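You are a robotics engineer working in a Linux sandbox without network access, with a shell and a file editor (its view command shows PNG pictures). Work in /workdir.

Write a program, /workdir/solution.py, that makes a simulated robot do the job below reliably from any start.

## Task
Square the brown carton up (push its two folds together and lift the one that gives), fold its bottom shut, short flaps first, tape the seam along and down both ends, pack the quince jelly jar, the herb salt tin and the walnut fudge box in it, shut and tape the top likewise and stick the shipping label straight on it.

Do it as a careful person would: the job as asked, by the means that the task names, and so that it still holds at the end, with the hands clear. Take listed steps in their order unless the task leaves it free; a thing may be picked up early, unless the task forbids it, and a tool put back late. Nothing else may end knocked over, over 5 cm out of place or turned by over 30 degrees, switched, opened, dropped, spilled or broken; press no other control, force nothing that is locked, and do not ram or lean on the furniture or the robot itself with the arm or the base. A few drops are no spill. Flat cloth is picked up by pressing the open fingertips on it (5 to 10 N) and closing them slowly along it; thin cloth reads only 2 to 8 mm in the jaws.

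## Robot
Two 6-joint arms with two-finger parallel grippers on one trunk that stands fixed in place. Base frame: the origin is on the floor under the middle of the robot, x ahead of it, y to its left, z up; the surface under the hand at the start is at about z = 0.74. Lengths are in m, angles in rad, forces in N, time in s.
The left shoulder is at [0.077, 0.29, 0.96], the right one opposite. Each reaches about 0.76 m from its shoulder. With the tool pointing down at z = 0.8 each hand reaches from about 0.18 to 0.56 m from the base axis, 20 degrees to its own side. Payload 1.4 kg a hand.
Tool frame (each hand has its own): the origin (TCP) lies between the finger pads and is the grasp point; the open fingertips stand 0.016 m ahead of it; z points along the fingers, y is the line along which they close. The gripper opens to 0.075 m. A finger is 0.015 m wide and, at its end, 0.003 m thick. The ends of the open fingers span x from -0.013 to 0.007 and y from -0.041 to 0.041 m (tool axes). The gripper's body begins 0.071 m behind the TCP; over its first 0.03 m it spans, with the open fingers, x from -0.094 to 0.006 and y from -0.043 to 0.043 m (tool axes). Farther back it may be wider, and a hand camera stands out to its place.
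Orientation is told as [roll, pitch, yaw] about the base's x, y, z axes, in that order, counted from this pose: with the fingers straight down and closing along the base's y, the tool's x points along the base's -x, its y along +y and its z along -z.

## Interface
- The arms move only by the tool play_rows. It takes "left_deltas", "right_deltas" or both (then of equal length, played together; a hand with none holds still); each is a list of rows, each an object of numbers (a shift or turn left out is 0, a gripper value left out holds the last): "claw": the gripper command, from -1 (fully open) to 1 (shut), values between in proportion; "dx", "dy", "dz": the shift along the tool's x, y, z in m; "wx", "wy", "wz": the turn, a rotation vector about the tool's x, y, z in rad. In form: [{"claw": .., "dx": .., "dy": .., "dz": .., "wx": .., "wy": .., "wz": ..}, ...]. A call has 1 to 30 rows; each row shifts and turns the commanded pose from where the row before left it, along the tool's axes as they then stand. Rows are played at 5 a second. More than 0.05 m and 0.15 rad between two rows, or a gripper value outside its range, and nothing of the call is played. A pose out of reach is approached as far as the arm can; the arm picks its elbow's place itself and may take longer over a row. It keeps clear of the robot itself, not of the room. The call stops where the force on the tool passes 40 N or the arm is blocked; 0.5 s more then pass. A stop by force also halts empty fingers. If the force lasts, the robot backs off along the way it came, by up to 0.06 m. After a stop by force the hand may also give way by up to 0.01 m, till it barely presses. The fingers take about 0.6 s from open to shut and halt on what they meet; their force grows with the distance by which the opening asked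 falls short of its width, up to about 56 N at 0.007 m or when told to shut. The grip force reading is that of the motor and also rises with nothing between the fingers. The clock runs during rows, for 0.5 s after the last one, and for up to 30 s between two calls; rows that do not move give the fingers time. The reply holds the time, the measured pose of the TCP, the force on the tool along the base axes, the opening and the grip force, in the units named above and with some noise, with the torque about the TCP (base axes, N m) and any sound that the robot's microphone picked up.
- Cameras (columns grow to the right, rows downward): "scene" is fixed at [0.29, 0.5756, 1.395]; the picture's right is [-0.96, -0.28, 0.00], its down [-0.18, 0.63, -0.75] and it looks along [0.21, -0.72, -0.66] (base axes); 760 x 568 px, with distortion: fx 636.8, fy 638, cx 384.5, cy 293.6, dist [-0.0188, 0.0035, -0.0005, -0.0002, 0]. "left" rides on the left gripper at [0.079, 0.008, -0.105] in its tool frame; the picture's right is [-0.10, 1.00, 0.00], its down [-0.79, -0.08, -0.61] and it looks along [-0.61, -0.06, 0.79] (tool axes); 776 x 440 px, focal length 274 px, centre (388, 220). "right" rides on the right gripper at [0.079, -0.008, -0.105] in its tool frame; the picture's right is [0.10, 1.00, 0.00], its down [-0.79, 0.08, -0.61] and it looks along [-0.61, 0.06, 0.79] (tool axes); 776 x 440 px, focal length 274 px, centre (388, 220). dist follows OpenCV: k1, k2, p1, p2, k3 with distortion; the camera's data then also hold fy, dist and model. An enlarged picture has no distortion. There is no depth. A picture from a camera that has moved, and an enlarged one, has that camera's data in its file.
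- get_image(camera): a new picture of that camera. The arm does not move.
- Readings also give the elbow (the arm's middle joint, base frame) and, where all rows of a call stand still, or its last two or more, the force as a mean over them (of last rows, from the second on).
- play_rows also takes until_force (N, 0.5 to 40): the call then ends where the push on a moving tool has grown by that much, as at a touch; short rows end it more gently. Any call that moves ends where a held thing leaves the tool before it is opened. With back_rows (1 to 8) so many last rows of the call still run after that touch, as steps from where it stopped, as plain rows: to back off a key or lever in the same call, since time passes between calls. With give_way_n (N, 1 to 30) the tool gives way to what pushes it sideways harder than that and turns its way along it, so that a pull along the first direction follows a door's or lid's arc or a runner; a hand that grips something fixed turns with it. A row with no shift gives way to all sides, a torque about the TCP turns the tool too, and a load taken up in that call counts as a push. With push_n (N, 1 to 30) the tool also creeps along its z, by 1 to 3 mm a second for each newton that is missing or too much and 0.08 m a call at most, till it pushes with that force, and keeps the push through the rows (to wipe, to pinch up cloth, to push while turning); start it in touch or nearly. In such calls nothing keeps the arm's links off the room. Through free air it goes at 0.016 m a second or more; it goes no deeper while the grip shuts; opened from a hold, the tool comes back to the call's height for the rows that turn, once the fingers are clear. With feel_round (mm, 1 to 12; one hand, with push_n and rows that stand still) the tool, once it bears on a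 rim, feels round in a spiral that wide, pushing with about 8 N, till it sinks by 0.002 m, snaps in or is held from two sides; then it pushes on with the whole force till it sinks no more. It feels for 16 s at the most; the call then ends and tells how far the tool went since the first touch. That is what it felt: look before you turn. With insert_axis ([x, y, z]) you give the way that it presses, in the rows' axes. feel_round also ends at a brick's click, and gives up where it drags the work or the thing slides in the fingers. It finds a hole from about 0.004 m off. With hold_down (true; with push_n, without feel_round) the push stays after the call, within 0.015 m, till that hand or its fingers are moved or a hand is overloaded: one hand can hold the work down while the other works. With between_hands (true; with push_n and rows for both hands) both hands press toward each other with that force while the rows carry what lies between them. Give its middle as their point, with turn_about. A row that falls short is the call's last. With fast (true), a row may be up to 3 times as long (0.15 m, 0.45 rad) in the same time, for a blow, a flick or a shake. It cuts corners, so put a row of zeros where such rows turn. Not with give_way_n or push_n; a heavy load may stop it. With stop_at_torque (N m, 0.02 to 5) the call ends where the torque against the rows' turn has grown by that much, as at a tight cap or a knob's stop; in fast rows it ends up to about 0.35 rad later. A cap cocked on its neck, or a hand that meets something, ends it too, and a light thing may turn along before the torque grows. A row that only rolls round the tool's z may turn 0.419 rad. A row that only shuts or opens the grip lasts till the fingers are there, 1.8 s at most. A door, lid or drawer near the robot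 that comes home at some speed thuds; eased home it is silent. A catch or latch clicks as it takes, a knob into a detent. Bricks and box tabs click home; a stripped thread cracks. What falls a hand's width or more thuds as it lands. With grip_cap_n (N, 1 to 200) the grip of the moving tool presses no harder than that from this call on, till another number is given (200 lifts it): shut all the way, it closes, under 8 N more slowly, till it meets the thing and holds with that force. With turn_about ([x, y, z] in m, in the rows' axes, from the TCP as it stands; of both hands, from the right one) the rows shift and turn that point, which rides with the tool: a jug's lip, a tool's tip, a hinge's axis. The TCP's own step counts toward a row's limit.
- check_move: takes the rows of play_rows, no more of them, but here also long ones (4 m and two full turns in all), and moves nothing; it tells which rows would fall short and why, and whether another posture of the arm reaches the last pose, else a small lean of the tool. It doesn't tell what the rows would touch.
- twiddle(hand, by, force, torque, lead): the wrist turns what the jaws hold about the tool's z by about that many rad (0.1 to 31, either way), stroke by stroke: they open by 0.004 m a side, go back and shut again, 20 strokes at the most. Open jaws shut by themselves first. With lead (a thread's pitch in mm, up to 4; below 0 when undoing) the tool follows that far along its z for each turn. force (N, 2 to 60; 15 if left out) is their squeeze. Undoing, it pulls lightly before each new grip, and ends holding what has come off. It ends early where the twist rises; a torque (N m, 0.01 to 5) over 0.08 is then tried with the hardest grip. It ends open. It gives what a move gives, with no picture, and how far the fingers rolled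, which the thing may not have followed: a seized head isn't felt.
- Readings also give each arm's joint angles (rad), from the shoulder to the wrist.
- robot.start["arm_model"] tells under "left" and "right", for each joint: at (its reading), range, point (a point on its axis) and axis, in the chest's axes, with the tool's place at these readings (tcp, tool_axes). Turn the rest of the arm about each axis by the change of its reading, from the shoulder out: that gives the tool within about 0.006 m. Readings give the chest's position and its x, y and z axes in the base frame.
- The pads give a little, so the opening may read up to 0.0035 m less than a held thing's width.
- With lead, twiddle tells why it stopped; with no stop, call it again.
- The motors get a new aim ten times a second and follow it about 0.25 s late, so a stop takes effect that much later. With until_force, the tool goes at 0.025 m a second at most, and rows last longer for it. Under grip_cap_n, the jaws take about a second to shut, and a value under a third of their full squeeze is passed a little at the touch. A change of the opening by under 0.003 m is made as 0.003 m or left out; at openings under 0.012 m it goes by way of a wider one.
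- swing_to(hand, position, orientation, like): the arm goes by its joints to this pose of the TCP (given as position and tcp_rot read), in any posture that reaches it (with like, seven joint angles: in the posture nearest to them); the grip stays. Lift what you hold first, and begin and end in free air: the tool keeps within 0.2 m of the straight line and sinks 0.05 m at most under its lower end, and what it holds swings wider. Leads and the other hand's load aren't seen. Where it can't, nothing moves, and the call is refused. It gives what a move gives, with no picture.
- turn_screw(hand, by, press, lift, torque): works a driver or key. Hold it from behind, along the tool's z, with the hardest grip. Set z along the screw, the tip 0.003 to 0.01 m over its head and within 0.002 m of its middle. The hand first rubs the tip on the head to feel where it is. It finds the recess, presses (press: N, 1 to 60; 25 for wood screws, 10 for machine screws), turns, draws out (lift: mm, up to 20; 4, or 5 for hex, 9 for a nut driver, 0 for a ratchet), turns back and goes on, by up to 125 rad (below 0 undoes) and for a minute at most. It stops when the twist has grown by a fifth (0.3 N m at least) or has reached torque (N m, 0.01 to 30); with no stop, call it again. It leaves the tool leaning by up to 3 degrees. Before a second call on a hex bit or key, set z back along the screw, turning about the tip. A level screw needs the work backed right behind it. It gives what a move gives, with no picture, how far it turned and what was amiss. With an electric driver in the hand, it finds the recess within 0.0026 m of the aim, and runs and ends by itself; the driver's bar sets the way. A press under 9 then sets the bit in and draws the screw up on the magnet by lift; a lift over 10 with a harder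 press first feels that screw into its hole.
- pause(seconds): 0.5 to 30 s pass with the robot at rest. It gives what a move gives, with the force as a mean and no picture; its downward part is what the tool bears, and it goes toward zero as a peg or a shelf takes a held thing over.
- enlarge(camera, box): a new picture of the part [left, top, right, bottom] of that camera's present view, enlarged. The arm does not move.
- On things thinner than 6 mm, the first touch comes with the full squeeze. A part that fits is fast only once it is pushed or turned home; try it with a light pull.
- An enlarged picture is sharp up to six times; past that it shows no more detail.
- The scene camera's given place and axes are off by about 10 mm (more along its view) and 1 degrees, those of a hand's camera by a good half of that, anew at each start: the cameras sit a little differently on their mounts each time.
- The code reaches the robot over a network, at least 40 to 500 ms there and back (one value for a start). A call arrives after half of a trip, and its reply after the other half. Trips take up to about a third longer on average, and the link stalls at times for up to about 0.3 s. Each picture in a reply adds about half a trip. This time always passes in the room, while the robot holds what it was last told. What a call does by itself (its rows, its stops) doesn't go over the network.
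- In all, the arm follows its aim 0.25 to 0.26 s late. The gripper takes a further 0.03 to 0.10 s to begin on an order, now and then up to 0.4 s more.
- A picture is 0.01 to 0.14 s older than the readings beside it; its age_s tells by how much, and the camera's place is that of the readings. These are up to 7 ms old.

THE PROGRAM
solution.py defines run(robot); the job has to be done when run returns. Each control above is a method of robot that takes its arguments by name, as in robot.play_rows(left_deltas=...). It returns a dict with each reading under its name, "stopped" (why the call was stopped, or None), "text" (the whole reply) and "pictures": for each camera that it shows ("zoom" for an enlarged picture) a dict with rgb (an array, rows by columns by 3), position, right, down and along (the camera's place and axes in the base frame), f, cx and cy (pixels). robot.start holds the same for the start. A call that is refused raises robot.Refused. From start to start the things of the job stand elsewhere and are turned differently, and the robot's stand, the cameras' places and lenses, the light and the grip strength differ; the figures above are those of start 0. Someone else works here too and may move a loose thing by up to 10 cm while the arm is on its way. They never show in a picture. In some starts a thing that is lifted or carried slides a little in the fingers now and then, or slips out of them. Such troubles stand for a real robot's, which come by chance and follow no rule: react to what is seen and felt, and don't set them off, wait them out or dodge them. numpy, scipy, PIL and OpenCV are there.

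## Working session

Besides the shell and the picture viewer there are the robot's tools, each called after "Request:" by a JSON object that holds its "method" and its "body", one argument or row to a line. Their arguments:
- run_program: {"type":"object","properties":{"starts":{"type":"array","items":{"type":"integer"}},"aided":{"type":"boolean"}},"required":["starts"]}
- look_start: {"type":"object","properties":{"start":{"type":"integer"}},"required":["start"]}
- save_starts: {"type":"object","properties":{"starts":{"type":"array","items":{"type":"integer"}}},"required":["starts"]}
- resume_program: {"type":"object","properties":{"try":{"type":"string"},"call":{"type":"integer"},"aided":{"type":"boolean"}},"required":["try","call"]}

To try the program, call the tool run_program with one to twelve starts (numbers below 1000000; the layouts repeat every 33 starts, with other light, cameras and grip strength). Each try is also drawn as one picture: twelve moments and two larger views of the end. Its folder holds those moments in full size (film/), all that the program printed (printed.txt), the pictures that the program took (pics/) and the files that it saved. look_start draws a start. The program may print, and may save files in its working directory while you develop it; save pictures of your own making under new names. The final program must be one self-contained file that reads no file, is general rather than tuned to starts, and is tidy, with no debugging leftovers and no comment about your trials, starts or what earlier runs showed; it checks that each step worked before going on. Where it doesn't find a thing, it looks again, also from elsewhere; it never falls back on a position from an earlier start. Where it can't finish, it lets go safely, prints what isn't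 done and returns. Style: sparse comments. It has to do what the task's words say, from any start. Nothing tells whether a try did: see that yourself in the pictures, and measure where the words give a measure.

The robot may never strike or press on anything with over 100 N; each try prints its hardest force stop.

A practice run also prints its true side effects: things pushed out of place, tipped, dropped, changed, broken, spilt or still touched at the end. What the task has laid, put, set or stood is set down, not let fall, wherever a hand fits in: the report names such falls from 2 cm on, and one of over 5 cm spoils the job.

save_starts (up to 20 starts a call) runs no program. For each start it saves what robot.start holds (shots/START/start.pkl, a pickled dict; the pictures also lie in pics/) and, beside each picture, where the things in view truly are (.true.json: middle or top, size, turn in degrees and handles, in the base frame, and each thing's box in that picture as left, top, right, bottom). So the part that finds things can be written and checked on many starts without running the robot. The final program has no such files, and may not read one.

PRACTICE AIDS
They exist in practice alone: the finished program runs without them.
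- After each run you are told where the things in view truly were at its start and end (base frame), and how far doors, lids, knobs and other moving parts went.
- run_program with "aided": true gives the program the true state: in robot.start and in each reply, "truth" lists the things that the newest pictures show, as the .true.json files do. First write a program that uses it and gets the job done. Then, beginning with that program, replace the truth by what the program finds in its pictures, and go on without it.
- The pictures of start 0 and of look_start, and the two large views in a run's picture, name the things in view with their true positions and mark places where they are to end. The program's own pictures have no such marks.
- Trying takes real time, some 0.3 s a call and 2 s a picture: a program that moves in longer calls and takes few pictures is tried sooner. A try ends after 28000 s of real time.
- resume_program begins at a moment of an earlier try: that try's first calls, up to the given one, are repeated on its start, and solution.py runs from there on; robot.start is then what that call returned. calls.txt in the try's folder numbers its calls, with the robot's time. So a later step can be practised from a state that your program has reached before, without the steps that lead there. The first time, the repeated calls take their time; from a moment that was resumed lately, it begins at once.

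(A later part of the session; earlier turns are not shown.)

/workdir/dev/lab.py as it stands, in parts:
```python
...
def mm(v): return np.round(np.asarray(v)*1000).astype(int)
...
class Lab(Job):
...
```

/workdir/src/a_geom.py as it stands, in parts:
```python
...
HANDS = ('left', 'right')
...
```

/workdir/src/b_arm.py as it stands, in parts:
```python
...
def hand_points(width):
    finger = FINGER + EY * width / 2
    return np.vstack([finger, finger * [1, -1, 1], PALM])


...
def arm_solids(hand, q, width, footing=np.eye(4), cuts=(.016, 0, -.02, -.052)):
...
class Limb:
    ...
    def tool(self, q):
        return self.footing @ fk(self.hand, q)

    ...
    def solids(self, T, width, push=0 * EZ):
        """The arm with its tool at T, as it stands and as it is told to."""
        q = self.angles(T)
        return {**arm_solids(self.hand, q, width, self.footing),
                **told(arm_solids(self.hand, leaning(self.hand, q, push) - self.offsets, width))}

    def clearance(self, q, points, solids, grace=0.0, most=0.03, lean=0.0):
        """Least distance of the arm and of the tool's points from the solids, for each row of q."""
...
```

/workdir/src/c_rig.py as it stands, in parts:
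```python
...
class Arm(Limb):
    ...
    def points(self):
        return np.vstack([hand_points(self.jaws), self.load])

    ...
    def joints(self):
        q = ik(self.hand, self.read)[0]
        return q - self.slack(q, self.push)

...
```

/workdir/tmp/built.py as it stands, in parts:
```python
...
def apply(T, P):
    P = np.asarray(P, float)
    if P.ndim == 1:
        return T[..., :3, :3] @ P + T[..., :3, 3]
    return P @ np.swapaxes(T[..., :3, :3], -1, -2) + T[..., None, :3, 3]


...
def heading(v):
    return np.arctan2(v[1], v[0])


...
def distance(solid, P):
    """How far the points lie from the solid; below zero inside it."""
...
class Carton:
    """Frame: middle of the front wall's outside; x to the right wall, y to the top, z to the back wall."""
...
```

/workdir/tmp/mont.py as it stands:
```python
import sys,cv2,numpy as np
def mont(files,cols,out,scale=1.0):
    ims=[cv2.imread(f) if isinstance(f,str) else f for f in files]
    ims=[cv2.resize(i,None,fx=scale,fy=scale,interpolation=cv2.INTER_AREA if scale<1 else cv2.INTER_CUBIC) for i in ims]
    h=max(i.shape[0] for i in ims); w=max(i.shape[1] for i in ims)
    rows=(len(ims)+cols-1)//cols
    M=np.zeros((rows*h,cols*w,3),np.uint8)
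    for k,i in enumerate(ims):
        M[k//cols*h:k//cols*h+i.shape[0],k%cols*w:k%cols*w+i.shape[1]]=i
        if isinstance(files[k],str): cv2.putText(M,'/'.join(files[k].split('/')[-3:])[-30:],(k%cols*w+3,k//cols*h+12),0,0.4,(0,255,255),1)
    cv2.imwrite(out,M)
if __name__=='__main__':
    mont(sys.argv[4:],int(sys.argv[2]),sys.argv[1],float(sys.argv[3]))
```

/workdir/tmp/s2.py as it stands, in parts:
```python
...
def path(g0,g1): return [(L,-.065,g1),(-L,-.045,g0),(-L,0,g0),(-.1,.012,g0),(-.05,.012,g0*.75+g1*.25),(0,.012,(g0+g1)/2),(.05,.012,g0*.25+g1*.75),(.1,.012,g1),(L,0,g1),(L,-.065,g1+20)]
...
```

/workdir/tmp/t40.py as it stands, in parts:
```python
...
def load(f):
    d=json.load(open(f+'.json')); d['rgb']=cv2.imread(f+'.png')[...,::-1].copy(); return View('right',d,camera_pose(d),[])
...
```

```bash
cd /workdir; cat > tmp/t50.py <<'EOF'
import sys,os; sys.path.insert(0,'/workdir/dev')
from lab import *
import __main__, lab
__main__.__dict__.update({k:v for k,v in lab.__dict__.items() if not k.startswith('__')})
def recs(run):
    out=[]
    with open(f'/workdir/runs/{run}/joints.pkl','rb') as f:
        while True:
            try: out.append(pickle.load(f))
            except EOFError: return out
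run=sys.argv[1]; R=recs(run)
g=Lab.__new__(Lab); g.__dict__.update(pickle.load(open(f'/workdir/runs/{run}/mark_s1.pkl','rb')))
for n,fit in zip(sys.argv[2::2],sys.argv[3::2]):
    n=int(n); c=pickle.load(open(f'/workdir/runs/{run}/fit_{int(fit):03}.pkl','rb'))[-1]
    q={h:[r for r in R if r['hand']==h and r['n']<=n][-1] for h in HANDS}
    T={h:g[h].tool(q[h]['at']) for h in HANDS}
    print(n,'yaw',deg(heading(c.frame[:3,0])).round(),'left axes in carton\n',(inv(c.frame)@T['left'])[:3].round(2),'F',q['left']['F'],q['right']['F'])
    P=apply(T['left'],hand_points(0)); far=np.linalg.norm(hand_points(0)-TIP,axis=1)>.012
    for a in (20,30,40,50,60,80,103):
        S=Carton(c.frame,rad(a)).solids(); d={k:distance(v,P[far]).min() for k,v in S.items() if 'front' not in k}; k=min(d,key=d.get); i=np.argmin(distance(S[k],P[far]))
        print('  ',a,k,round(d[k]*1000),mm(hand_points(0)[far][i]))
    S=arm_solids('left',q['left']['at'],0,g['left'].footing)
    print('   arms',g['right'].clearance(q['right']['at'][None],hand_points(OPEN),S,most=.1))
    for name in g.things:
        if name!='carton':
            print('   ',name,mm(min(distance(v,Carton(c.frame,rad(40)).points()).min() for v in g.things[name].values())),end='')
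    print('   slab',mm(distance(SLAB,Carton(c.frame,rad(40)).points()).min()))
EOF
python tmp/t50.py 089_start110 114 89 157 143 493 479
```

```text
114 yaw -67.0 left axes in carton
 [[-0.89  0.2   0.4   0.02]
 [ 0.34  0.89  0.32 -0.13]
 [-0.29  0.42 -0.86  0.02]] F [-5.1, -1.8, 12.1] [10.1, -7.4, -5.3]
   20 ('left', 'bottom') 3 [  7  14 -25]
   30 ('left', 'bottom') 2 [  7  22 -43]
   40 ('back', 'bottom') -1 [-27  42 -62]
   50 ('back', 'bottom') 0 [-10  42 -86]
   60 ('back', 'bottom') 11 [-27  42 -86]
   80 ('left', 'bottom') 2 [  77   19 -110]
   103 ('left', 'bottom') 11 [  99   19 -132]
   arms [0.079]
    box 166    jar 77    tin 180    sheet 96    label 88    others 89    gun 210   slab 100
157 yaw -73.0 left axes in carton
 [[-0.93  0.18  0.31  0.02]
 [ 0.29  0.89  0.35 -0.13]
 [-0.21  0.41 -0.89  0.02]] F [-3.8, -2.1, 12.4] [8.6, -5.9, -5.6]
   20 ('left', 'bottom') 2 [  7  14 -25]
   30 ('left', 'bottom') 3 [  7  22 -43]
   40 ('back', 'bottom') -1 [-27  42 -62]
   50 ('back', 'bottom') 0 [-10  42 -86]
   60 ('back', 'bottom') 11 [-27  42 -86]
   80 ('left', 'bottom') 9 [  99   19 -110]
   103 ('right', 'bottom') 15 [-78  42 -62]
   arms [0.069]
    box 88    jar 11    tin 121    sheet 49    label 26    others 95    gun 290   slab 102
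493 yaw -79.0 left axes in carton
 [[-0.94  0.    0.33  0.02]
 [ 0.18  0.85  0.49 -0.13]
 [-0.28  0.52 -0.8   0.02]] F [-4.9, 1.5, 9.9] [6.4, -4.6, -1.6]
   20 ('left', 'bottom') 7 [  7  14 -25]
   30 ('left', 'bottom') 10 [  7  22 -43]
   40 ('left', 'bottom') 2 [  7  42 -62]
   50 ('back', 'bottom') 12 [-61  42 -62]
   60 ('back', 'bottom') 20 [-27  42 -86]
   80 ('back', 'bottom') 29 [-78  42 -86]
   103 ('right', 'bottom') 17 [-78  42 -62]
   arms [0.071]
    box 128    jar 53    tin 164    sheet 69    label 48    others 55    gun 269   slab 168
```

```bash
cd /workdir; cat tmp/pics.py; python tmp/pics.py 089_start110 113 116; cut -c1-190 runs/089_start117/log.txt | head -40
```

```text
import sys,glob,os
L=[l.split() for l in open(f'/workdir/runs/{sys.argv[1]}/calls.txt') if l[0].isdigit()]
P=sorted(glob.glob(f'/workdir/runs/{sys.argv[1]}/pics/*.png')); C=[l for l in L if l[3] in('enlarge','get_image')]
print(' '.join(f"{c[0]}@{float(c[1]):.0f}:{os.path.basename(p)[:-4]}" for c,p in zip(C,P[-len(C):]) if int(sys.argv[2])<int(c[0])<int(sys.argv[3])))
115@235:135_scene
  cal 0.54 0.24 [-0.1  1.7 -1.2 -2.6  1.3  0.3] [ -1   1   0 -11 -17] [-0.1 -0.2  1.  -2.7 -1.6  0.7] [ 1 -1  4 -4 -6] flat [ 412 -214] -83.0 off [-1 -1] 0.2
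  found box [ 0 -1] jar [ 0 -1] tin [0 0] gun [1 1] label [-1 -1] table [ 201 -866] 0.0 1.26 2
MARK s0 call 45
[47 122s] pick_up gun at [ 428 -534] moved [ 3 -1] err [ 3.3 -0.1] 1.3 tilt 0 1
[58 139s] put_down gun at [ 378 -659] moved [-2  1] err [ 3.4 -0.9] 1.2 tilt 0 1
MARK s1 call 58
[60 145s] pick_up jar at [394   7] moved [-1  0] err [-0.4 -1.6] 0.0 tilt 0 1
[69 161s] put_down jar at [327 182] moved [-3  2] err [ 0.4 -1.5] -0.0 tilt 0 1
[73 165s] slide_flat? [ 422 -286  746] yaw=-83 up=0.00 wall=2.0  | err=[-0.3  0.  -0.2] rot=[-0.1 -0.  -0.1] wall+0.0  slr:0.77/1.1 
[77 172s] (squeezed) [ 420 -274  746] yaw=-83 up=0.00 wall=2.0  l:[-80   1  11] e=[18  0 10] r:[260  -2   4] e=[-8 -1 -3]
[79 174s] (slid) [ 409 -246  746] yaw=-71 up=0.00 wall=2.0  l:[-57  67  14] e=[29 -3 12] r:[261  -4   4] e=[-12   1  -2]
[84 178s] slide_flat [ 409 -245  746] yaw=-71 up=-0.00 wall=2.0  | err=[-0.4 -3.2 -0.2] rot=[-0.1 -0.  -0.3] wall+0.0  slr:0.60/1.0 
[84 178s] HITCH the flat carton lies out of reach
[85 178s] (HITCH the flat carton lies out of reach) [ 409 -245  746] yaw=-71 up=0.00 wall=2.0  l:[-93  69  54] e=[ 2 -3  2] r:[282  -7  56] e=[-1  1  0]
Starting afresh, since the flat carton lies out of reach.
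[96 198s] persist [ 409 -245  746] yaw=-71 up=0.00 wall=2.0  | err=[-0.1 -0.4 -0.3] rot=[-0.   0.   0.2] wall+0.0  slr:0.55/1.0 
[100 208s] slide_flat? [ 409 -245  746] yaw=-71 up=0.00 wall=2.0  | err=[-0.3 -0.8 -0.2] rot=[-0.1 -0.   0. ] wall+0.0  slr:0.81/1.1 
[104 215s] (squeezed) [ 404 -234  746] yaw=-71 up=0.00 wall=2.0  l:[-77   1  10] e=[22  0 10] r:[260  -2   4] e=[-9 -2 -3]
[106 219s] (slid) [ 404 -231  746] yaw=-72 up=-0.00 wall=2.0  l:[-44  98  11] e=[26 -8  9] r:[262  -8   3] e=[-15   4  -2]
[111 223s] slide_flat [ 404 -228  746] yaw=-71 up=0.00 wall=2.0  | err=[-0.3 -2.6 -0.3] rot=[-0.   0.  -0.3] wall+0.0  slr:0.66/0.9 
[111 223s] HITCH the flat carton lies out of reach
[112 223s] (HITCH the flat carton lies out of reach) [ 404 -228  746] yaw=-71 up=0.00 wall=2.0  l:[-74 106  54] e=[ 2 -4  2] r:[288 -19  56] e=[-1  0  1]
Starting afresh, since the flat carton lies out of reach.
[123 242s] persist [ 404 -228  746] yaw=-71 up=0.00 wall=2.0  | err=[-0.4 -0.4 -0.3] rot=[-0.   0.   0.1] wall+0.0  slr:0.55/1.0 
[127 250s] slide_flat? [ 404 -228  746] yaw=-71 up=-0.00 wall=2.0  | err=[-0.3 -1.2 -0.2] rot=[-0.1 -0.  -0.1] wall+0.0  slr:0.73/1.1 
[132 257s] (squeezed) [ 400 -217  746] yaw=-71 up=-0.00 wall=2.0  l:[-78   3  12] e=[19  1 10] r:[261  -5   3] e=[-8 -2 -3]
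[134 261s] (slid) [ 400 -216  746] yaw=-71 up=0.00 wall=2.0  l:[-22  67  14] e=[27 -3 12] r:[281   1   3] e=[-30  -1  -2]
[139 264s] slide_flat [ 400 -214  746] yaw=-70 up=-0.00 wall=2.0  | err=[-0.  -3.9 -0.1] rot=[-0.1 -0.  -0.1] wall+0.0  slr:0.58/1.0 
[139 264s] HITCH the flat carton lies out of reach
[140 264s] (HITCH the flat carton lies out of reach) [ 400 -213  746] yaw=-70 up=0.00 wall=2.0  l:[-55  68  54] e=[ 2 -3  2] r:[322   1  55] e=[-1  2 -1]
Starting afresh, since the flat carton lies out of reach.
[151 284s] persist [ 400 -214  746] yaw=-70 up=0.00 wall=2.0  | err=[-0.1 -0.5 -0.3] rot=[-0.   0.   0.2] wall+0.0  slr:0.55/1.0 
[155 294s] slide_flat? [ 400 -214  746] yaw=-70 up=-0.00 wall=2.0  | err=[-0.3 -1.1 -0.2] rot=[-0.1 -0.  -0.1] wall+0.0  slr:0.81/1.1 
[162 303s] (squeezed) [ 396 -202  746] yaw=-70 up=0.00 wall=2.0  l:[-76   2  11] e=[22  2  9] r:[261  -3   2] e=[-9 -1 -3]
[164 308s] (slid) [ 396 -200  746] yaw=-71 up=-0.00 wall=2.0  l:[-15  89   9] e=[26 -9  7] r:[285 -17   3] e=[-20  10  -2]
[169 311s] slide_flat [ 397 -196  746] yaw=-70 up=0.00 wall=2.0  | err=[-0.1 -3.2 -0.2] rot=[-0.1 -0.  -0.1] wall+0.0  slr:0.61/0.9 
[169 311s] HITCH the flat carton lies out of reach
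[170 311s] (HITCH the flat carton lies out of reach) [ 397 -196  746] yaw=-70 up=0.00 wall=2.0  l:[-45  96  54] e=[ 2 -3  2] r:[316 -32  55] e=[-1  1  0]
Starting afresh, since the flat carton lies out of reach.
[181 331s] persist [ 397 -196  746] yaw=-70 up=0.00 wall=2.0  | err=[-0.2 -0.7 -0.3] rot=[-0.   0.   0.2] wall+0.0  slr:0.58/1.0 
```

```bash
cd /workdir; for r in runs/08[3-9]_*; do grep -H -A1 "(squeezed)" $r/log.txt 2>/dev/null | grep -v "^--" | head -4 | sed -e 's/runs\///; s/\/log.txt//' | cut -c1-170; done | grep -v "089_start117" | head -70; grep -n "def slide_flat" -A24 tmp/src_bak8/h_carton.py | tail -16; cat src/a_geom.py | sed -n 1,40p
```

```text
089_start108:[94 180s] (squeezed) [ 499 -156  753] yaw=-70 up=-0.00 wall=5.9  l:[-121  -10  -16] e=[-11  -4  -4] r:[265   0  18] e=[ 9 -1  3]
089_start108-[96 182s] (slid) [ 480 -156  753] yaw=-69 up=-0.00 wall=5.8  l:[-121   -9  -16] e=[-8 -1 -4] r:[262  -2  21] e=[9 4 5]
089_start109:[81 164s] (squeezed) [ 379 -210  746] yaw=-97 up=0.00 wall=2.0  l:[-113    0   -2] e=[-7 -2 -1] r:[266  -6   9] e=[ 6 -2  2]
089_start109-[83 166s] (slid) [ 406 -211  747] yaw=-107 up=-0.00 wall=2.0  l:[-111    0   -3] e=[-3  1  4] r:[263  -5  14] e=[ 5 -2  2]
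089_start110:[78 185s] (squeezed) [ 433 -208  747] yaw=-62 up=0.00 wall=2.0  l:[-79   4   9] e=[17  2  9] r:[260   2   6] e=[-11   0  -4]
089_start110-[80 190s] (slid) [ 432 -202  746] yaw=-67 up=0.00 wall=2.0  l:[-49  67  12] e=[26 -5 10] r:[262 -20   3] e=[-18   4  -4]
089_start110:[132 265s] (squeezed) [ 428 -165  754] yaw=-62 up=0.00 wall=8.2  l:[-76   5   8] e=[10  1  7] r:[278   0   7] e=[-2  3  0]
089_start110-[134 268s] (slid) [ 425 -135  752] yaw=-73 up=0.00 wall=6.8  l:[-61  10  11] e=[26  2  9] r:[266   1   3] e=[-14   0  -3]
089_start115:[103 186s] (squeezed) [ 497 -273  746] yaw=-102 up=0.00 wall=2.0  l:[-116   -5    1] e=[-9 -2 -2] r:[266  -4  10] e=[ 6 -1  2]
089_start115-[105 188s] (slid) [ 476 -275  746] yaw=-102 up=-0.00 wall=2.0  l:[-117   -4    0] e=[-8  1  1] r:[262  -6  13] e=[4 3 2]
089_start116:[78 168s] (squeezed) [ 482 -232  747] yaw=-74 up=0.00 wall=2.0  l:[-75   5   8] e=[18 -2 10] r:[263  -1   6] e=[-11   1  -3]
089_start116-[80 170s] (slid) [ 469 -203  747] yaw=-70 up=-0.00 wall=2.0  l:[-60  28   9] e=[28 -1 11] r:[262  -2   5] e=[-15   0  -3]
94-        return {hand: T[:3, :3] @ [-SIDE[hand] * force, 0, -down] for hand in HANDS}
95-
96-    rig.travel(**both(C, .01, .04), jaws=dict.fromkeys(HANDS, 0))
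97-    C = rig.confirm(0.015).frame
98-    rig.settle(*HANDS)
99-    rig.expect(*(Carton(D, angle) for angle in sorted({FLAT, rig.carton.angle})))
100-    rig.move(**both(C, .01), step=.015, pushes=squeeze(C, 0, 1.5))
101-    rig.move(**both(C), step=.005, pushes=squeeze(C, 3.5, 1.5))
102-    rig.move(**both(D), step=.01, turn=.03, pushes=squeeze(D, 3.5, 1.5))
103-    rig.move(**both(D, .01), step=.01, pushes=squeeze(D, 0, 0))
104-    rig.move(**both(D, .01, .05))
105-    rig.review()
106-
107-
108-def pin_flap(rig, c, pin):
109-    """Sets the left fingertips on the strip of the lower flap that the upper one leaves bare."""
"""Squares up a carton, tapes its bottom, packs it, tapes its top and labels it."""
import re
from contextlib import suppress

import cv2
import numpy as np
from scipy.ndimage import map_coordinates
from scipy.spatial.transform import Rotation

HANDS = ('left', 'right')
SIDE = {'left': -1.0, 'right': 1.0}
TABLE = 0.74
EX, EY, EZ = np.eye(3)
rad = np.radians


class Failed(Exception):
    """A step could not be done."""


def need(ok, what):
    if not ok:
        raise Failed(what)


# ---------------------------------------------------------------- geometry

def spin(axis, angle):
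    c, s = np.cos(angle), np.sin(angle)
    R = np.zeros(np.shape(angle) + (3, 3))
    i, j = (axis + 1) % 3, (axis + 2) % 3
    R[..., axis, axis] = 1
    R[..., i, i] = R[..., j, j] = c
    R[..., i, j], R[..., j, i] = -s, s
    return R


def rx(angle):
    return spin(0, angle)
```

```bash
cd /workdir; grep -n "slide_flat\|HITCH\|stopped" runs/087_start61/log.txt | cut -c1-200 | head; for r in runs/08[3-7]_*; do grep -H "slide_flat" $r/log.txt | sed -e 's/runs\///; s/\/log.txt//' | cut -c1-90; done | head -60; cut -c1-190 runs/089_start101/log.txt | grep -n "" | sed -n '/MARK s4/,$p' | head -70
```

```text
9:[72 155s] slide_flat? [ 519 -185  746] yaw=-71 up=0.00 wall=2.0  | err=[ 2.7 -1.2 -0.2] rot=[-0.1 -0.  -0.1] wall+0.0  slr:0.82/1.0 
10:  TEXT 77 stopped in row 8 (left hand): the force on the tool passed its limit at 40 N (the readings are from after the stop); the commanded pose is now the measured one
11:[77 165s] HITCH the arm was stopped (stopped in row 8 (left hand): the force on the tool passed its limit at 40 N (the readings are from after the stop); the commanded pose is now the measured one)
12:[78 165s] (HITCH the arm was stopped (stopped in row 8 (left hand): the force on the tool passed its limit at 40 N (the readings are from after the stop); the commanded pose is now the measured one
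123:  TEXT 370 stopped in row 4 (right hand): the held thing left the tool; the commanded pose is now the measured one
124:[370 630s] HITCH the arm was stopped (stopped in row 4 (right hand): the held thing left the tool; the commanded pose is now the measured one)
125:[371 630s] (HITCH the arm was stopped (stopped in row 4 (right hand): the held thing left the tool; the commanded pose is now the measured one)) [ 480 -202  795] yaw=133 up=-1.00 wall=91.6  l:[ 51
083_start34:[84 190s] slide_flat? [ 418 -139  746] yaw=-110 up=-0.00 wall=2.0  | err=[-0.2
083_start34:[94 202s] slide_flat [ 404 -111  746] yaw=-109 up=-0.00 wall=2.0  | err=[-1.  
083_start34:[150 286s] slide_flat? [ 419 -125  746] yaw=-110 up=0.00 wall=2.0  | err=[-0.1
083_start34:[160 298s] slide_flat [ 410 -127  746] yaw=-119 up=-0.00 wall=2.0  | err=[-1.7
083_start38:[75 166s] slide_flat? [ 550 -257  746] yaw=-63 up=0.00 wall=2.0  | err=[ 1.2 -
083_start38:[84 178s] slide_flat [ 545 -238  746] yaw=-77 up=0.00 wall=2.0  | err=[ 0.3 -5
083_start44:[71 161s] slide_flat? [ 440 -219  746] yaw=-63 up=0.00 wall=2.0  | err=[-0.3 -
083_start44:[81 174s] slide_flat [ 445 -191  746] yaw=-82 up=0.00 wall=2.0  | err=[ 0.6 -3
083_start44:[112 215s] slide_flat? [ 459 -136  757] yaw=-73 up=-0.00 wall=11.0  | err=[-0.
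083_start44:[120 224s] slide_flat [ 439 -137  752] yaw=-75 up=-0.00 wall=6.5  | err=[ 6.2 
083_start49:[71 150s] slide_flat? [ 489 -272  746] yaw=-98 up=-0.00 wall=2.0  | err=[-1.  
083_start49:[81 162s] slide_flat [ 475 -271  746] yaw=-98 up=-0.00 wall=2.0  | err=[-0.8 -
083_start55:[71 154s] slide_flat? [ 507 -193  746] yaw=-62 up=0.00 wall=2.0  | err=[ 1.2  
083_start55:[81 166s] slide_flat [ 510 -190  746] yaw=-72 up=-0.00 wall=2.0  | err=[ 1.7  
085_start37:[86 172s] slide_flat? [ 501 -300  746] yaw=-78 up=0.00 wall=2.0  | err=[-0.1  
085_start37:[96 184s] slide_flat [ 508 -300  746] yaw=-87 up=-0.00 wall=2.0  | err=[ 0.7 -
085_start42:[140 280s] slide_flat? [ 499 -125  746] yaw=-68 up=0.00 wall=2.0  | err=[ 1.1 
085_start42:[149 292s] slide_flat [ 476 -123  746] yaw=-68 up=0.00 wall=2.0  | err=[ 1.7  
085_start43:[73 162s] slide_flat? [ 379 -213  746] yaw=-97 up=0.00 wall=2.0  | err=[-0.  -
085_start43:[83 175s] slide_flat [ 406 -210  746] yaw=-106 up=-0.00 wall=2.0  | err=[-0.6 
085_start50:[73 147s] slide_flat? [ 489 -249  746] yaw=-76 up=0.00 wall=2.0  | err=[ 0.  -
085_start50:[83 159s] slide_flat [ 492 -219  746] yaw=-76 up=0.00 wall=2.0  | err=[-0.4 -1
085_start51:[71 145s] slide_flat? [ 421 -288  746] yaw=-83 up=0.00 wall=2.0  | err=[-1.9 -
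085_start51:[80 156s] slide_flat [ 448 -261  746] yaw=-83 up=-0.00 wall=2.0  | err=[-0.1 -
085_start51:[111 198s] slide_flat? [ 458 -254  746] yaw=-81 up=-0.00 wall=2.0  | err=[-1.2
085_start51:[121 209s] slide_flat [ 441 -257  746] yaw=-81 up=0.00 wall=2.0  | err=[-1.1 -
085_start51:[183 295s] slide_flat? [ 453 -242  746] yaw=-77 up=-0.00 wall=2.0  | err=[-0.9
085_start51:[193 308s] slide_flat [ 460 -243  746] yaw=-86 up=-0.00 wall=2.0  | err=[-1.6 
085_start51:[239 372s] slide_flat? [ 462 -206  746] yaw=-99 up=0.00 wall=2.0  | err=[-0.6 
085_start51:[249 383s] slide_flat [ 463 -230  746] yaw=-98 up=-0.00 wall=2.0  | err=[ 0.4 
086_start35:[119 197s] slide_flat? [ 429 -228  746] yaw=-101 up=0.00 wall=2.0  | err=[-0.5
086_start35:[129 207s] slide_flat [ 452 -227  746] yaw=-100 up=-0.00 wall=2.0  | err=[-1. 
086_start43:[71 156s] slide_flat? [ 380 -213  746] yaw=-97 up=0.00 wall=2.0  | err=[ 0.  -
086_start43:[79 167s] slide_flat [ 406 -212  746] yaw=-106 up=-0.00 wall=2.0  | err=[-0.4 
086_start44:[73 161s] slide_flat? [ 441 -219  746] yaw=-63 up=0.00 wall=2.0  | err=[-0.7 -
086_start44:[81 172s] slide_flat [ 448 -218  746] yaw=-82 up=0.00 wall=2.0  | err=[-0.6  0
086_start51:[72 145s] slide_flat? [ 421 -288  746] yaw=-83 up=0.00 wall=2.0  | err=[-2.2 -
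086_start51:[82 157s] slide_flat [ 449 -260  746] yaw=-84 up=0.00 wall=2.0  | err=[-0.  -1
087_start43:[73 161s] slide_flat? [ 380 -213  746] yaw=-97 up=0.00 wall=2.0  | err=[-0.  -
087_start43:[83 173s] slide_flat [ 406 -210  746] yaw=-106 up=-0.00 wall=2.0  | err=[-0.5 
087_start61:[72 155s] slide_flat? [ 519 -185  746] yaw=-71 up=0.00 wall=2.0  | err=[ 2.7 -
120:MARK s4 call 340
121:[343 534s] turn_over? [ 445 -173  866] yaw=133 up=-1.00 wall=88.7 bb=90 fb=90 lb=90 rb=90 | err=[ 3.  -1.6  0.1] rot=[0.  0.  0.5] wall-0.2  sl:0.89/1.9 
122:[348 540s] (turn 10) [ 445 -173  899] yaw=129 up=-0.98 wall=88.7 bb=90 fb=90 lb=90 rb=90 l:[110  -2 -81] e=[ 3 -2 -1] r:[-112   -3  -81] e=[-3  2 -5]
123:[350 542s] (turn 36) [ 419 -184  870] yaw=123 up=-0.95 wall=91.3  l:[111 -14 -27] e=[ 5 -4 -4] r:[-114   -7  -22] e=[-3  0 -4]
124:[352 545s] (turn 65) [ 417 -180  857] yaw=113 up=-1.00 wall=91.3  l:[110 -10 -29] e=[ 4  1 -5] r:[-115   -8  -22] e=[-3  0 -1]
125:[354 547s] (turn 90) [ 414 -182  795] yaw=113 up=-1.00 wall=91.3  l:[110  -9 -29] e=[4 3 0] r:[-115  -10  -29] e=[-4  1 -1]
126:[360 555s] turn_over [ 414 -182  795] yaw=113 up=-1.00 wall=91.3  | err=[ 1.3 -2.7 71.5] rot=[-0.   0.   0.4] wall-2.6 bb+89 rb+89 lb+91 fb+89 bt-90 lt-92 rt-92 ft-89 slr:0.61/2.1 BAD
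127:MARK s5 call 360
128:[371 578s] lead? [ 414 -182  795] yaw=113 up=-1.00 wall=91.3  | err=[-0.4  1.7 -0.2] rot=[-0.   0.   0.2] wall-2.0  slr:0.52/2.1 slrr:0.52/1.7 slrrl:0.59/1.5 
129:[380 588s] lead [ 481 -202  795] yaw=133 up=-1.00 wall=91.3  | err=[-0.8  2.  -0.3] rot=[0.  0.  0.3] wall-2.3  slr:0.57/2.3 
130:[383 594s] pick_up box at [325 104] moved [0 0] err [-2.4 -1. ] 0.2 tilt 0 1
131:[389 600s] stow [ 481 -202  795] yaw=133 up=-1.00 wall=91.3  | err=[-0.5  2.2 -0.3] rot=[0.  0.  0.1] wall-2.0  slr:0.70/3.3 
132:[396 612s] (stowed) [ 481 -202  795] yaw=133 up=-1.00 wall=91.3  l:[ 514 -130  263] e=[ 2 -1 -2] r:[ 14 -30 -80] e=[ 2  1 -1]
133:[401 623s] pick_up jar at [450  31] moved [1 0] err [ 0.6 -1.7] -0.0 tilt 0 1
134:[413 642s] put_down jar at [308 -21] moved [-2 -1] err [-0.1 -3.4] 0.0 tilt 0 1
135:[416 649s] pick_up jar at [308 -19] moved [0 1] err [-0.1 -2.1] 0.0 tilt 0 1
136:[427 666s] stow [ 481 -202  795] yaw=133 up=-1.00 wall=91.3  | err=[-0.7  3.1 -0.2] rot=[ 0.  -0.  -0.1] wall-1.7  sl:0.82/6.2 sl:0.82/6.2 sll:0.70/2.6 
137:[434 678s] (stowed) [ 481 -202  795] yaw=133 up=-1.00 wall=91.3  l:[ 512 -130  264] e=[ 1  0 -1] r:[  7  21 -43] e=[4 0 5]
138:[439 688s] pick_up tin at [466 134] moved [-1  0] err [-1.  -0.1] 0.0 tilt 0 1
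139:[449 705s] put_down tin at [307 -20] moved [-3  0] err [-0.4 -1.6] 0.0 tilt 0 1
140:[453 712s] pick_up tin at [377  15] moved [70 35] err [-14.8  -8. ] 0.0 tilt 0 2
141:[455 714s] pick_up tin at [391  21] moved [14  6] err [-0.8 -1.8] 0.0 tilt 0 1
142:[463 723s] stow [ 481 -202  795] yaw=133 up=-1.00 wall=91.3  | err=[-1.1  3.7 -0.2] rot=[ 0.  -0.   0.3] wall-1.5  sl:0.58/3.9 sl:0.58/3.9 sl:0.58/3.9 sl:0.58/3.9 
143:  TEXT 468 stopped in row 2 (right hand): the held thing left the tool; the commanded pose is now the measured one
144:[468 752s] HITCH the arm was stopped (stopped in row 2 (right hand): the held thing left the tool; the commanded pose is now the measured one)
145:[469 752s] (HITCH the arm was stopped (stopped in row 2 (right hand): the held thing left the tool; the commanded pose is now the measured one)) [ 464 -179  795] yaw=134 up=-1.00 wall=91.3  
146:Starting afresh, since the arm was stopped (stopped in row 2 (right hand): the held thing left the tool; the commanded pose is now the measured one).
147:[493 792s] persist [ 464 -179  795] yaw=134 up=-1.00 wall=91.3  | err=[ 0.9 -0.3 -0.2] rot=[0.  0.  0.2] wall-1.2  slr:0.60/1.7 
148:  low l take the tin: m=-0.03 z=[-0.01 -0.42 -0.91]
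149:     p=[ 405 -151  793] z=[-0.01 -0.42 -0.91] q=[ 0.9   1.24  0.65  0.91  1.29 -0.64] m=0.11 carton right -2
150:     p=[ 405 -151  853] z=[-0.01 -0.42 -0.91] q=[ 0.9   1.32  0.24  1.24  1.29 -0.64] m=-0.01 carton ('right', 'bottom') -2
151:[493 792s] HITCH the left hand finds no way to take the tin
152:[494 792s] (HITCH the left hand finds no way to take the tin) [ 464 -179  795] yaw=134 up=-1.00 wall=91.3  l:[ 478 -137  265] e=[-2  1  0] r:[ 96 211 224] e=[ 1  0 -1]
153:Starting afresh, since the left hand finds no way to take the tin.
154:[505 806s] persist [ 464 -179  795] yaw=134 up=-1.00 wall=91.3  | err=[ 0.6  0.1 -0.2] rot=[0.  0.  0.3] wall-0.9  slr:0.56/1.7 
155:  low l take the tin: m=-0.03 z=[-0.01 -0.42 -0.91]
156:     p=[ 405 -151  793] z=[-0.01 -0.42 -0.91] q=[ 0.9   1.24  0.65  0.91  1.29 -0.64] m=0.11 carton back -2
157:     p=[ 405 -151  853] z=[-0.01 -0.42 -0.91] q=[ 0.9   1.32  0.24  1.24  1.29 -0.64] m=-0.01 carton ('right', 'bottom') -2
158:[505 806s] HITCH the left hand finds no way to take the tin
159:[506 806s] (HITCH the left hand finds no way to take the tin) [ 464 -179  795] yaw=134 up=-1.00 wall=91.3  l:[ 478 -137  268] e=[-2  1  3] r:[ 94 210 225] e=[ 0 -1  0]
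160:Starting afresh, since the left hand finds no way to take the tin.
161:[517 820s] persist [ 464 -179  795] yaw=134 up=-1.00 wall=91.3  | err=[ 0.7 -0.3 -0.2] rot=[0.  0.  0.2] wall-0.6  slr:0.56/1.7 
162:  low l take the tin: m=-0.03 z=[-0.01 -0.42 -0.91]
163:     p=[ 405 -151  793] z=[-0.01 -0.42 -0.91] q=[ 0.9   1.24  0.65  0.91  1.29 -0.64] m=0.11 carton back -2
164:     p=[ 405 -151  853] z=[-0.01 -0.42 -0.91] q=[ 0.9   1.32  0.24  1.24  1.29 -0.64] m=-0.01 carton ('right', 'bottom') -2
165:[517 820s] HITCH the left hand finds no way to take the tin
166:[518 820s] (HITCH the left hand finds no way to take the tin) [ 464 -179  795] yaw=134 up=-1.00 wall=91.3  l:[ 479 -137  268] e=[-1  1  2] r:[ 94 211 225] e=[0 0 0]
167:Starting afresh, since the left hand finds no way to take the tin.
168:[529 835s] persist [ 464 -179  795] yaw=134 up=-1.00 wall=91.3  | err=[ 0.4  0.1 -0.2] rot=[0.  0.  0.2] wall-0.5  slr:0.59/1.7 
169:  low l take the tin: m=-0.03 z=[-0.01 -0.42 -0.91]
170:     p=[ 405 -151  793] z=[-0.01 -0.42 -0.91] q=[ 0.9   1.24  0.65  0.91  1.29 -0.64] m=0.11 carton back -2
171:     p=[ 405 -151  853] z=[-0.01 -0.42 -0.91] q=[ 0.9   1.32  0.24  1.24  1.29 -0.64] m=-0.01 carton ('right', 'bottom') -2
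172:[529 835s] HITCH the left hand finds no way to take the tin
173:[530 835s] (HITCH the left hand finds no way to take the tin) [ 464 -179  795] yaw=134 up=-1.00 wall=91.3  l:[ 478 -137  267] e=[-2  0  2] r:[ 94 211 225] e=[-1  0  0]
174:Starting afresh, since the left hand finds no way to take the tin.
175:[541 848s] persist [ 464 -179  795] yaw=134 up=-1.00 wall=91.3  | err=[ 0.6  0.1 -0.2] rot=[0.  0.  0.3] wall-0.6  slr:0.58/1.7 
176:FAILED 6 the left hand finds no way to take the tin
```

```bash
cd /workdir; sed -n '454,472p' runs/089_start101/calls.txt | cut -c1-200; python tmp/pics.py 089_start101 452 496; cat > tmp/t51.py <<'EOF'
import sys,os; sys.path.insert(0,'/workdir/dev')
from lab import *
import __main__, lab
__main__.__dict__.update({k:v for k,v in lab.__dict__.items() if not k.startswith('__')})
out=[]
with open(f'/workdir/runs/{sys.argv[1]}/joints.pkl','rb') as f:
    while True:
        try: out.append(pickle.load(f))
        except EOFError: break
g=Lab.__new__(Lab); g.__dict__.update(pickle.load(open(f'/workdir/runs/{sys.argv[1]}/mark_s1.pkl','rb')))
for r in out:
    if int(sys.argv[2])<=r['n']<=int(sys.argv[3]):
        a=g[r['hand']]; T=a.tool(r['at']); A=a.tool(r['aim'])
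        print(r['n'],r['hand'],r['who'],r['rows'],'at',mm(apply(T,TIP)),'e',mm(apply(T,TIP)-apply(A,TIP)),'z',T[:3,2].round(2),'F',r['F'])
EOF
python tmp/t51.py 089_start101 453 475; python tmp/t51.py 087_start61 72 78
```

```text
454 714.3 s play_rows
455 714.4 s get_image
456 716.4 s play_rows
457 717.5 s play_rows
458 718.5 s play_rows
459 719.7 s play_rows
460 721.7 s play_rows
461 723.3 s play_rows
462 723.5 s enlarge
463 723.8 s get_image
464 744.7 s play_rows
465 747.4 s play_rows
466 748.4 s play_rows
467 749.5 s play_rows
468 751.9 s play_rows
469 752.1 s get_image
470 753.6 s play_rows
471 755.0 s play_rows
472 756.9 s play_rows
453@712:487_zoom 455@714:490_right 462@724:497_zoom 463@724:498_left 469@752:505_scene 479@771:515_right 481@776:517_zoom 483@779:519_right 486@784:522_right 489@790:525_right 491@793:528_zoom 492@793:529_left 493@793:530_right 494@794:531_scene
454 right sweep.play 5 at [377  17 841] e [ 0  2 -1] z [ 0.06  0.08 -1.  ] F [-5.3, -5.6, -0.4]
456 right move.play 6 at [389  20 778] e [-2 -1  1] z [ 0.05  0.07 -1.  ] F [-0.1, 0.3, 2.4]
457 right settle.play 2 at [389  19 775] e [-2 -2 -2] z [ 0.05  0.06 -1.  ] F [-0.4, -0.6, 1.2]
458 right settle.play 2 at [390  19 772] e [-1 -2 -5] z [ 0.05  0.06 -1.  ] F [1.0, 1.4, -1.9]
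459 right settle.play 2 at [394  23 778] e [3 2 1] z [ 0.07  0.07 -1.  ] F [0.5, -0.5, -2.2]
460 right grip.play 1 at [396  24 780] e [4 3 3] z [ 0.07  0.08 -0.99] F [1.2, 1.7, -0.6]
461 right move.play 5 at [396  23 809] e [ 0 -1 -1] z [ 0.07  0.08 -0.99] F [0.0, -0.8, -4.6]
464 right sweep.play 16 at [ 434 -148  981] e [-2  0 -1] z [ 0.15 -0.03 -0.99] F [6.3, 2.5, 1.2]
465 right move.play 10 at [ 423 -171  809] e [ 4 -8  5] z [-0.07 -0.22 -0.97] F [-2.6, -2.4, 4.0]
466 right settle.play 2 at [ 423 -172  808] e [ 4 -8  4] z [-0.08 -0.23 -0.97] F [-3.2, -3.6, 2.4]
467 right settle.play 2 at [ 423 -171  808] e [ 5 -7  4] z [-0.08 -0.23 -0.97] F [0.4, -3.6, 5.2]
468 right settle.play 2 at [ 414 -155  800] e [-5  8 -4] z [-0.1  -0.19 -0.98] F [0.7, -0.2, 1.9]
470 left press.play 4 at [ 227  265 1112] e [-1  1  0] z [ 0.68 -0.2  -0.71] F [0.4, -2.3, 3.0]
471 left grip.play 4 at [ 227  265 1112] e [-1  1  0] z [ 0.68 -0.2  -0.71] F [0.3, -2.5, 2.3]
472 left move.play 6 at [ 195  273 1159] e [1 0 1] z [ 0.68 -0.2  -0.7 ] F [1.3, 0.7, -4.1]
473 left sweep.play 4 at [ 229  261 1115] e [-1 -1  0] z [ 0.68 -0.21 -0.7 ] F [-0.8, -2.0, 2.9]
474 right press.play 4 at [ 414 -155  801] e [0 0 1] z [-0.1  -0.19 -0.98] F [1.6, -1.3, 4.7]
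475 right grip.play 4 at [ 414 -155  801] e [0 0 0] z [-0.1  -0.19 -0.98] F [1.2, -0.5, 4.1]
73 right settle.play 2 at [ 582 -369  778] e [-1 -1 -4] z [ 0.11  0.01 -0.99] F [-8.2, 0.4, -0.2]
74 left settle.play 2 at [455  -3 781] e [ 0  0 -1] z [ 0.67 -0.04 -0.74] F [-2.1, 4.8, 0.8]
74 right settle.play 2 at [ 585 -368  783] e [1 0 1] z [ 0.11  0.02 -0.99] F [-8.3, 0.6, 0.4]
75 left move.play 6 at [454  -5 740] e [-4 -2 -2] z [ 0.66 -0.05 -0.75] F [-4.0, 4.0, 4.1]
75 right move.play 6 at [ 583 -370  743] e [-2 -1  1] z [ 0.11  0.02 -0.99] F [-2.1, -0.4, 4.2]
76 left move.play 5 at [454  -5 739] e [-8  8 -3] z [ 0.66 -0.01 -0.75] F [-6.1, 9.1, 4.1]
76 right move.play 5 at [ 584 -370  744] e [  1 -10   2] z [ 0.12 -0.01 -0.99] F [8.5, -6.1, -0.5]
77 left move.play 9 at [483  -7 742] e [-32  -3   0] z [ 0.63 -0.11 -0.77] F [0.9, 1.1, 1.2]
77 right move.play 9 at [ 582 -377  745] e [  8 -11   3] z [ 0.14 -0.04 -0.99] F [1.2, -0.9, 0.0]
```

```bash
cd /workdir; P=runs/089_start101/pics; python tmp/mont.py tmp/m.png 2 1 $P/497_zoom.png $P/505_scene.png $P/528_zoom.png $P/515_right.png; grep -n "tin" runs/089_start101/*.txt | grep -v "log.txt\|calls" | head
```

```text
(no output)
```

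View /workdir/tmp/m.png

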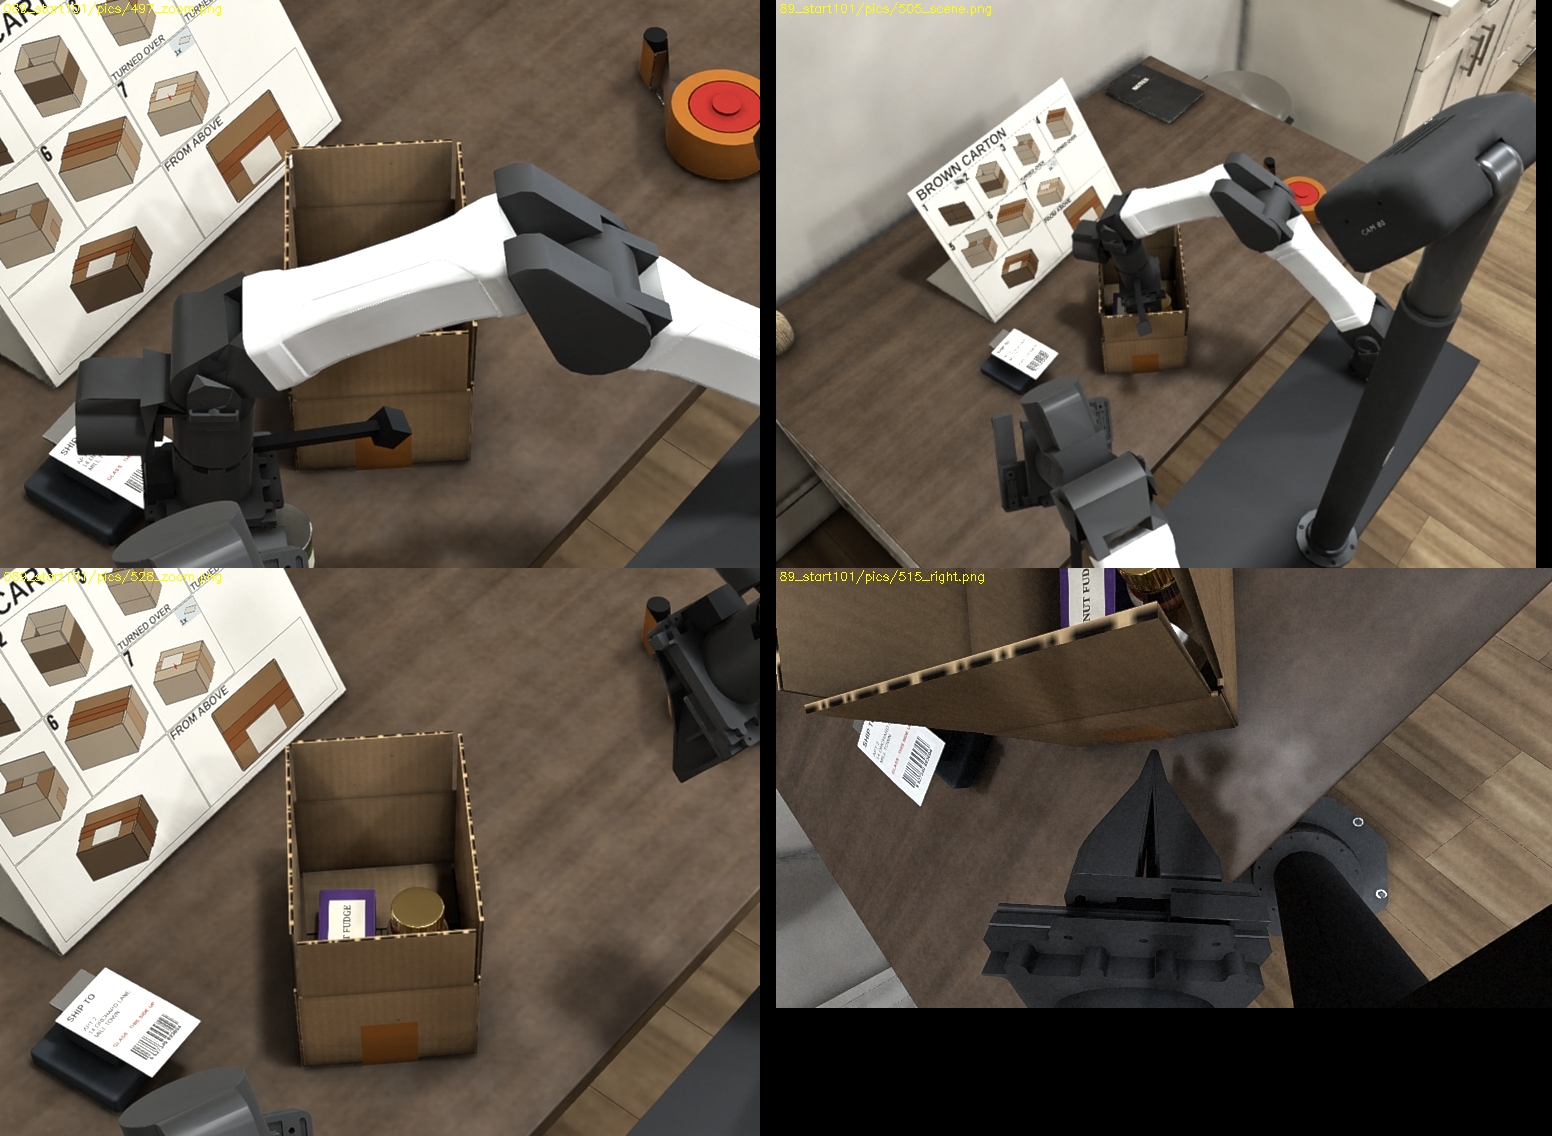

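```bash
cd /workdir; sed -n 40,162p src/a_geom.py | grep -A6 "^def axes\|^def gap\|^def grid"; cat > tmp/t52.py <<'EOF'
import sys,os,glob; sys.path.insert(0,'/workdir/dev')
from lab import *
rows=[]
for f in glob.glob('/workdir/runs/08[79]_*/joints.pkl'):
    out=[]
    with open(f,'rb') as fh:
        while True:
            try: out.append(pickle.load(fh))
            except EOFError: break
    for h in HANDS:
        R=[r for r in out if r['hand']==h]; seq=None
        for p,r in zip(R,R[1:]):
            e=lambda r:np.linalg.norm((fk(h,r['at'])-fk(h,r['aim']))[:3,3])*1000
            if r['who'].startswith('settle'):
                if seq is None: seq=[e(p)]
                seq.append(e(r))
            elif seq: rows.append(seq); seq=None
for lo,hi in ((0,2.2),(2.2,3),(3,4),(4,6),(6,10),(10,30)):
    S=[s for s in rows if lo<=s[0]<hi]
    if S: print(lo,hi,len(S),'start',np.mean([s[0] for s in S]).round(1),*[f"{k}: {np.mean([s[min(k,len(s)-1)] for s in S]):.1f} p90 {np.percentile([s[min(k,len(s)-1)] for s in S],90):.1f} |" for k in (1,2,3)],'n',np.mean([len(s)-1 for s in S]).round(1))
EOF
python tmp/t52.py
```

```text
def axes(z, x):
    """Rotation with the given z axis and its x axis as near to x as can be."""
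    z = unit(z)
    x = unit(x - z * np.dot(x, z))
    return np.c_[x, np.cross(z, x), z]


--
def gap(A, B):
    return np.linalg.norm(A[:3, 3] - B[:3, 3]), np.linalg.norm(logr(A[:3, :3].T @ B[:3, :3]))


def nudge(T, v):
    return T @ pose(rotv(v[3:]), v[:3])

--
def grid(*values):
    """All combinations of the values, as one array for each."""
    return [v.ravel() for v in np.meshgrid(*values, indexing='ij')]


def raised(T, by):
    return shift(EZ * by) @ T
0 2.2 42 start 1.9 1: 2.2 p90 3.9 | 2: 1.7 p90 2.7 | 3: 1.7 p90 2.8 | n 1.5
2.2 3 182 start 2.6 1: 2.4 p90 4.0 | 2: 2.2 p90 3.6 | 3: 2.1 p90 3.3 | n 1.7
3 4 153 start 3.4 1: 2.7 p90 4.1 | 2: 2.3 p90 4.1 | 3: 2.2 p90 4.1 | n 1.8
4 6 100 start 4.7 1: 3.2 p90 5.9 | 2: 2.6 p90 5.0 | 3: 2.5 p90 5.0 | n 1.8
6 10 41 start 7.2 1: 5.6 p90 9.3 | 2: 3.8 p90 8.0 | 3: 3.6 p90 7.1 | n 2.0
10 30 3 start 18.0 1: 16.7 p90 18.8 | 2: 17.8 p90 19.7 | 3: 17.4 p90 19.5 | n 2.7
```

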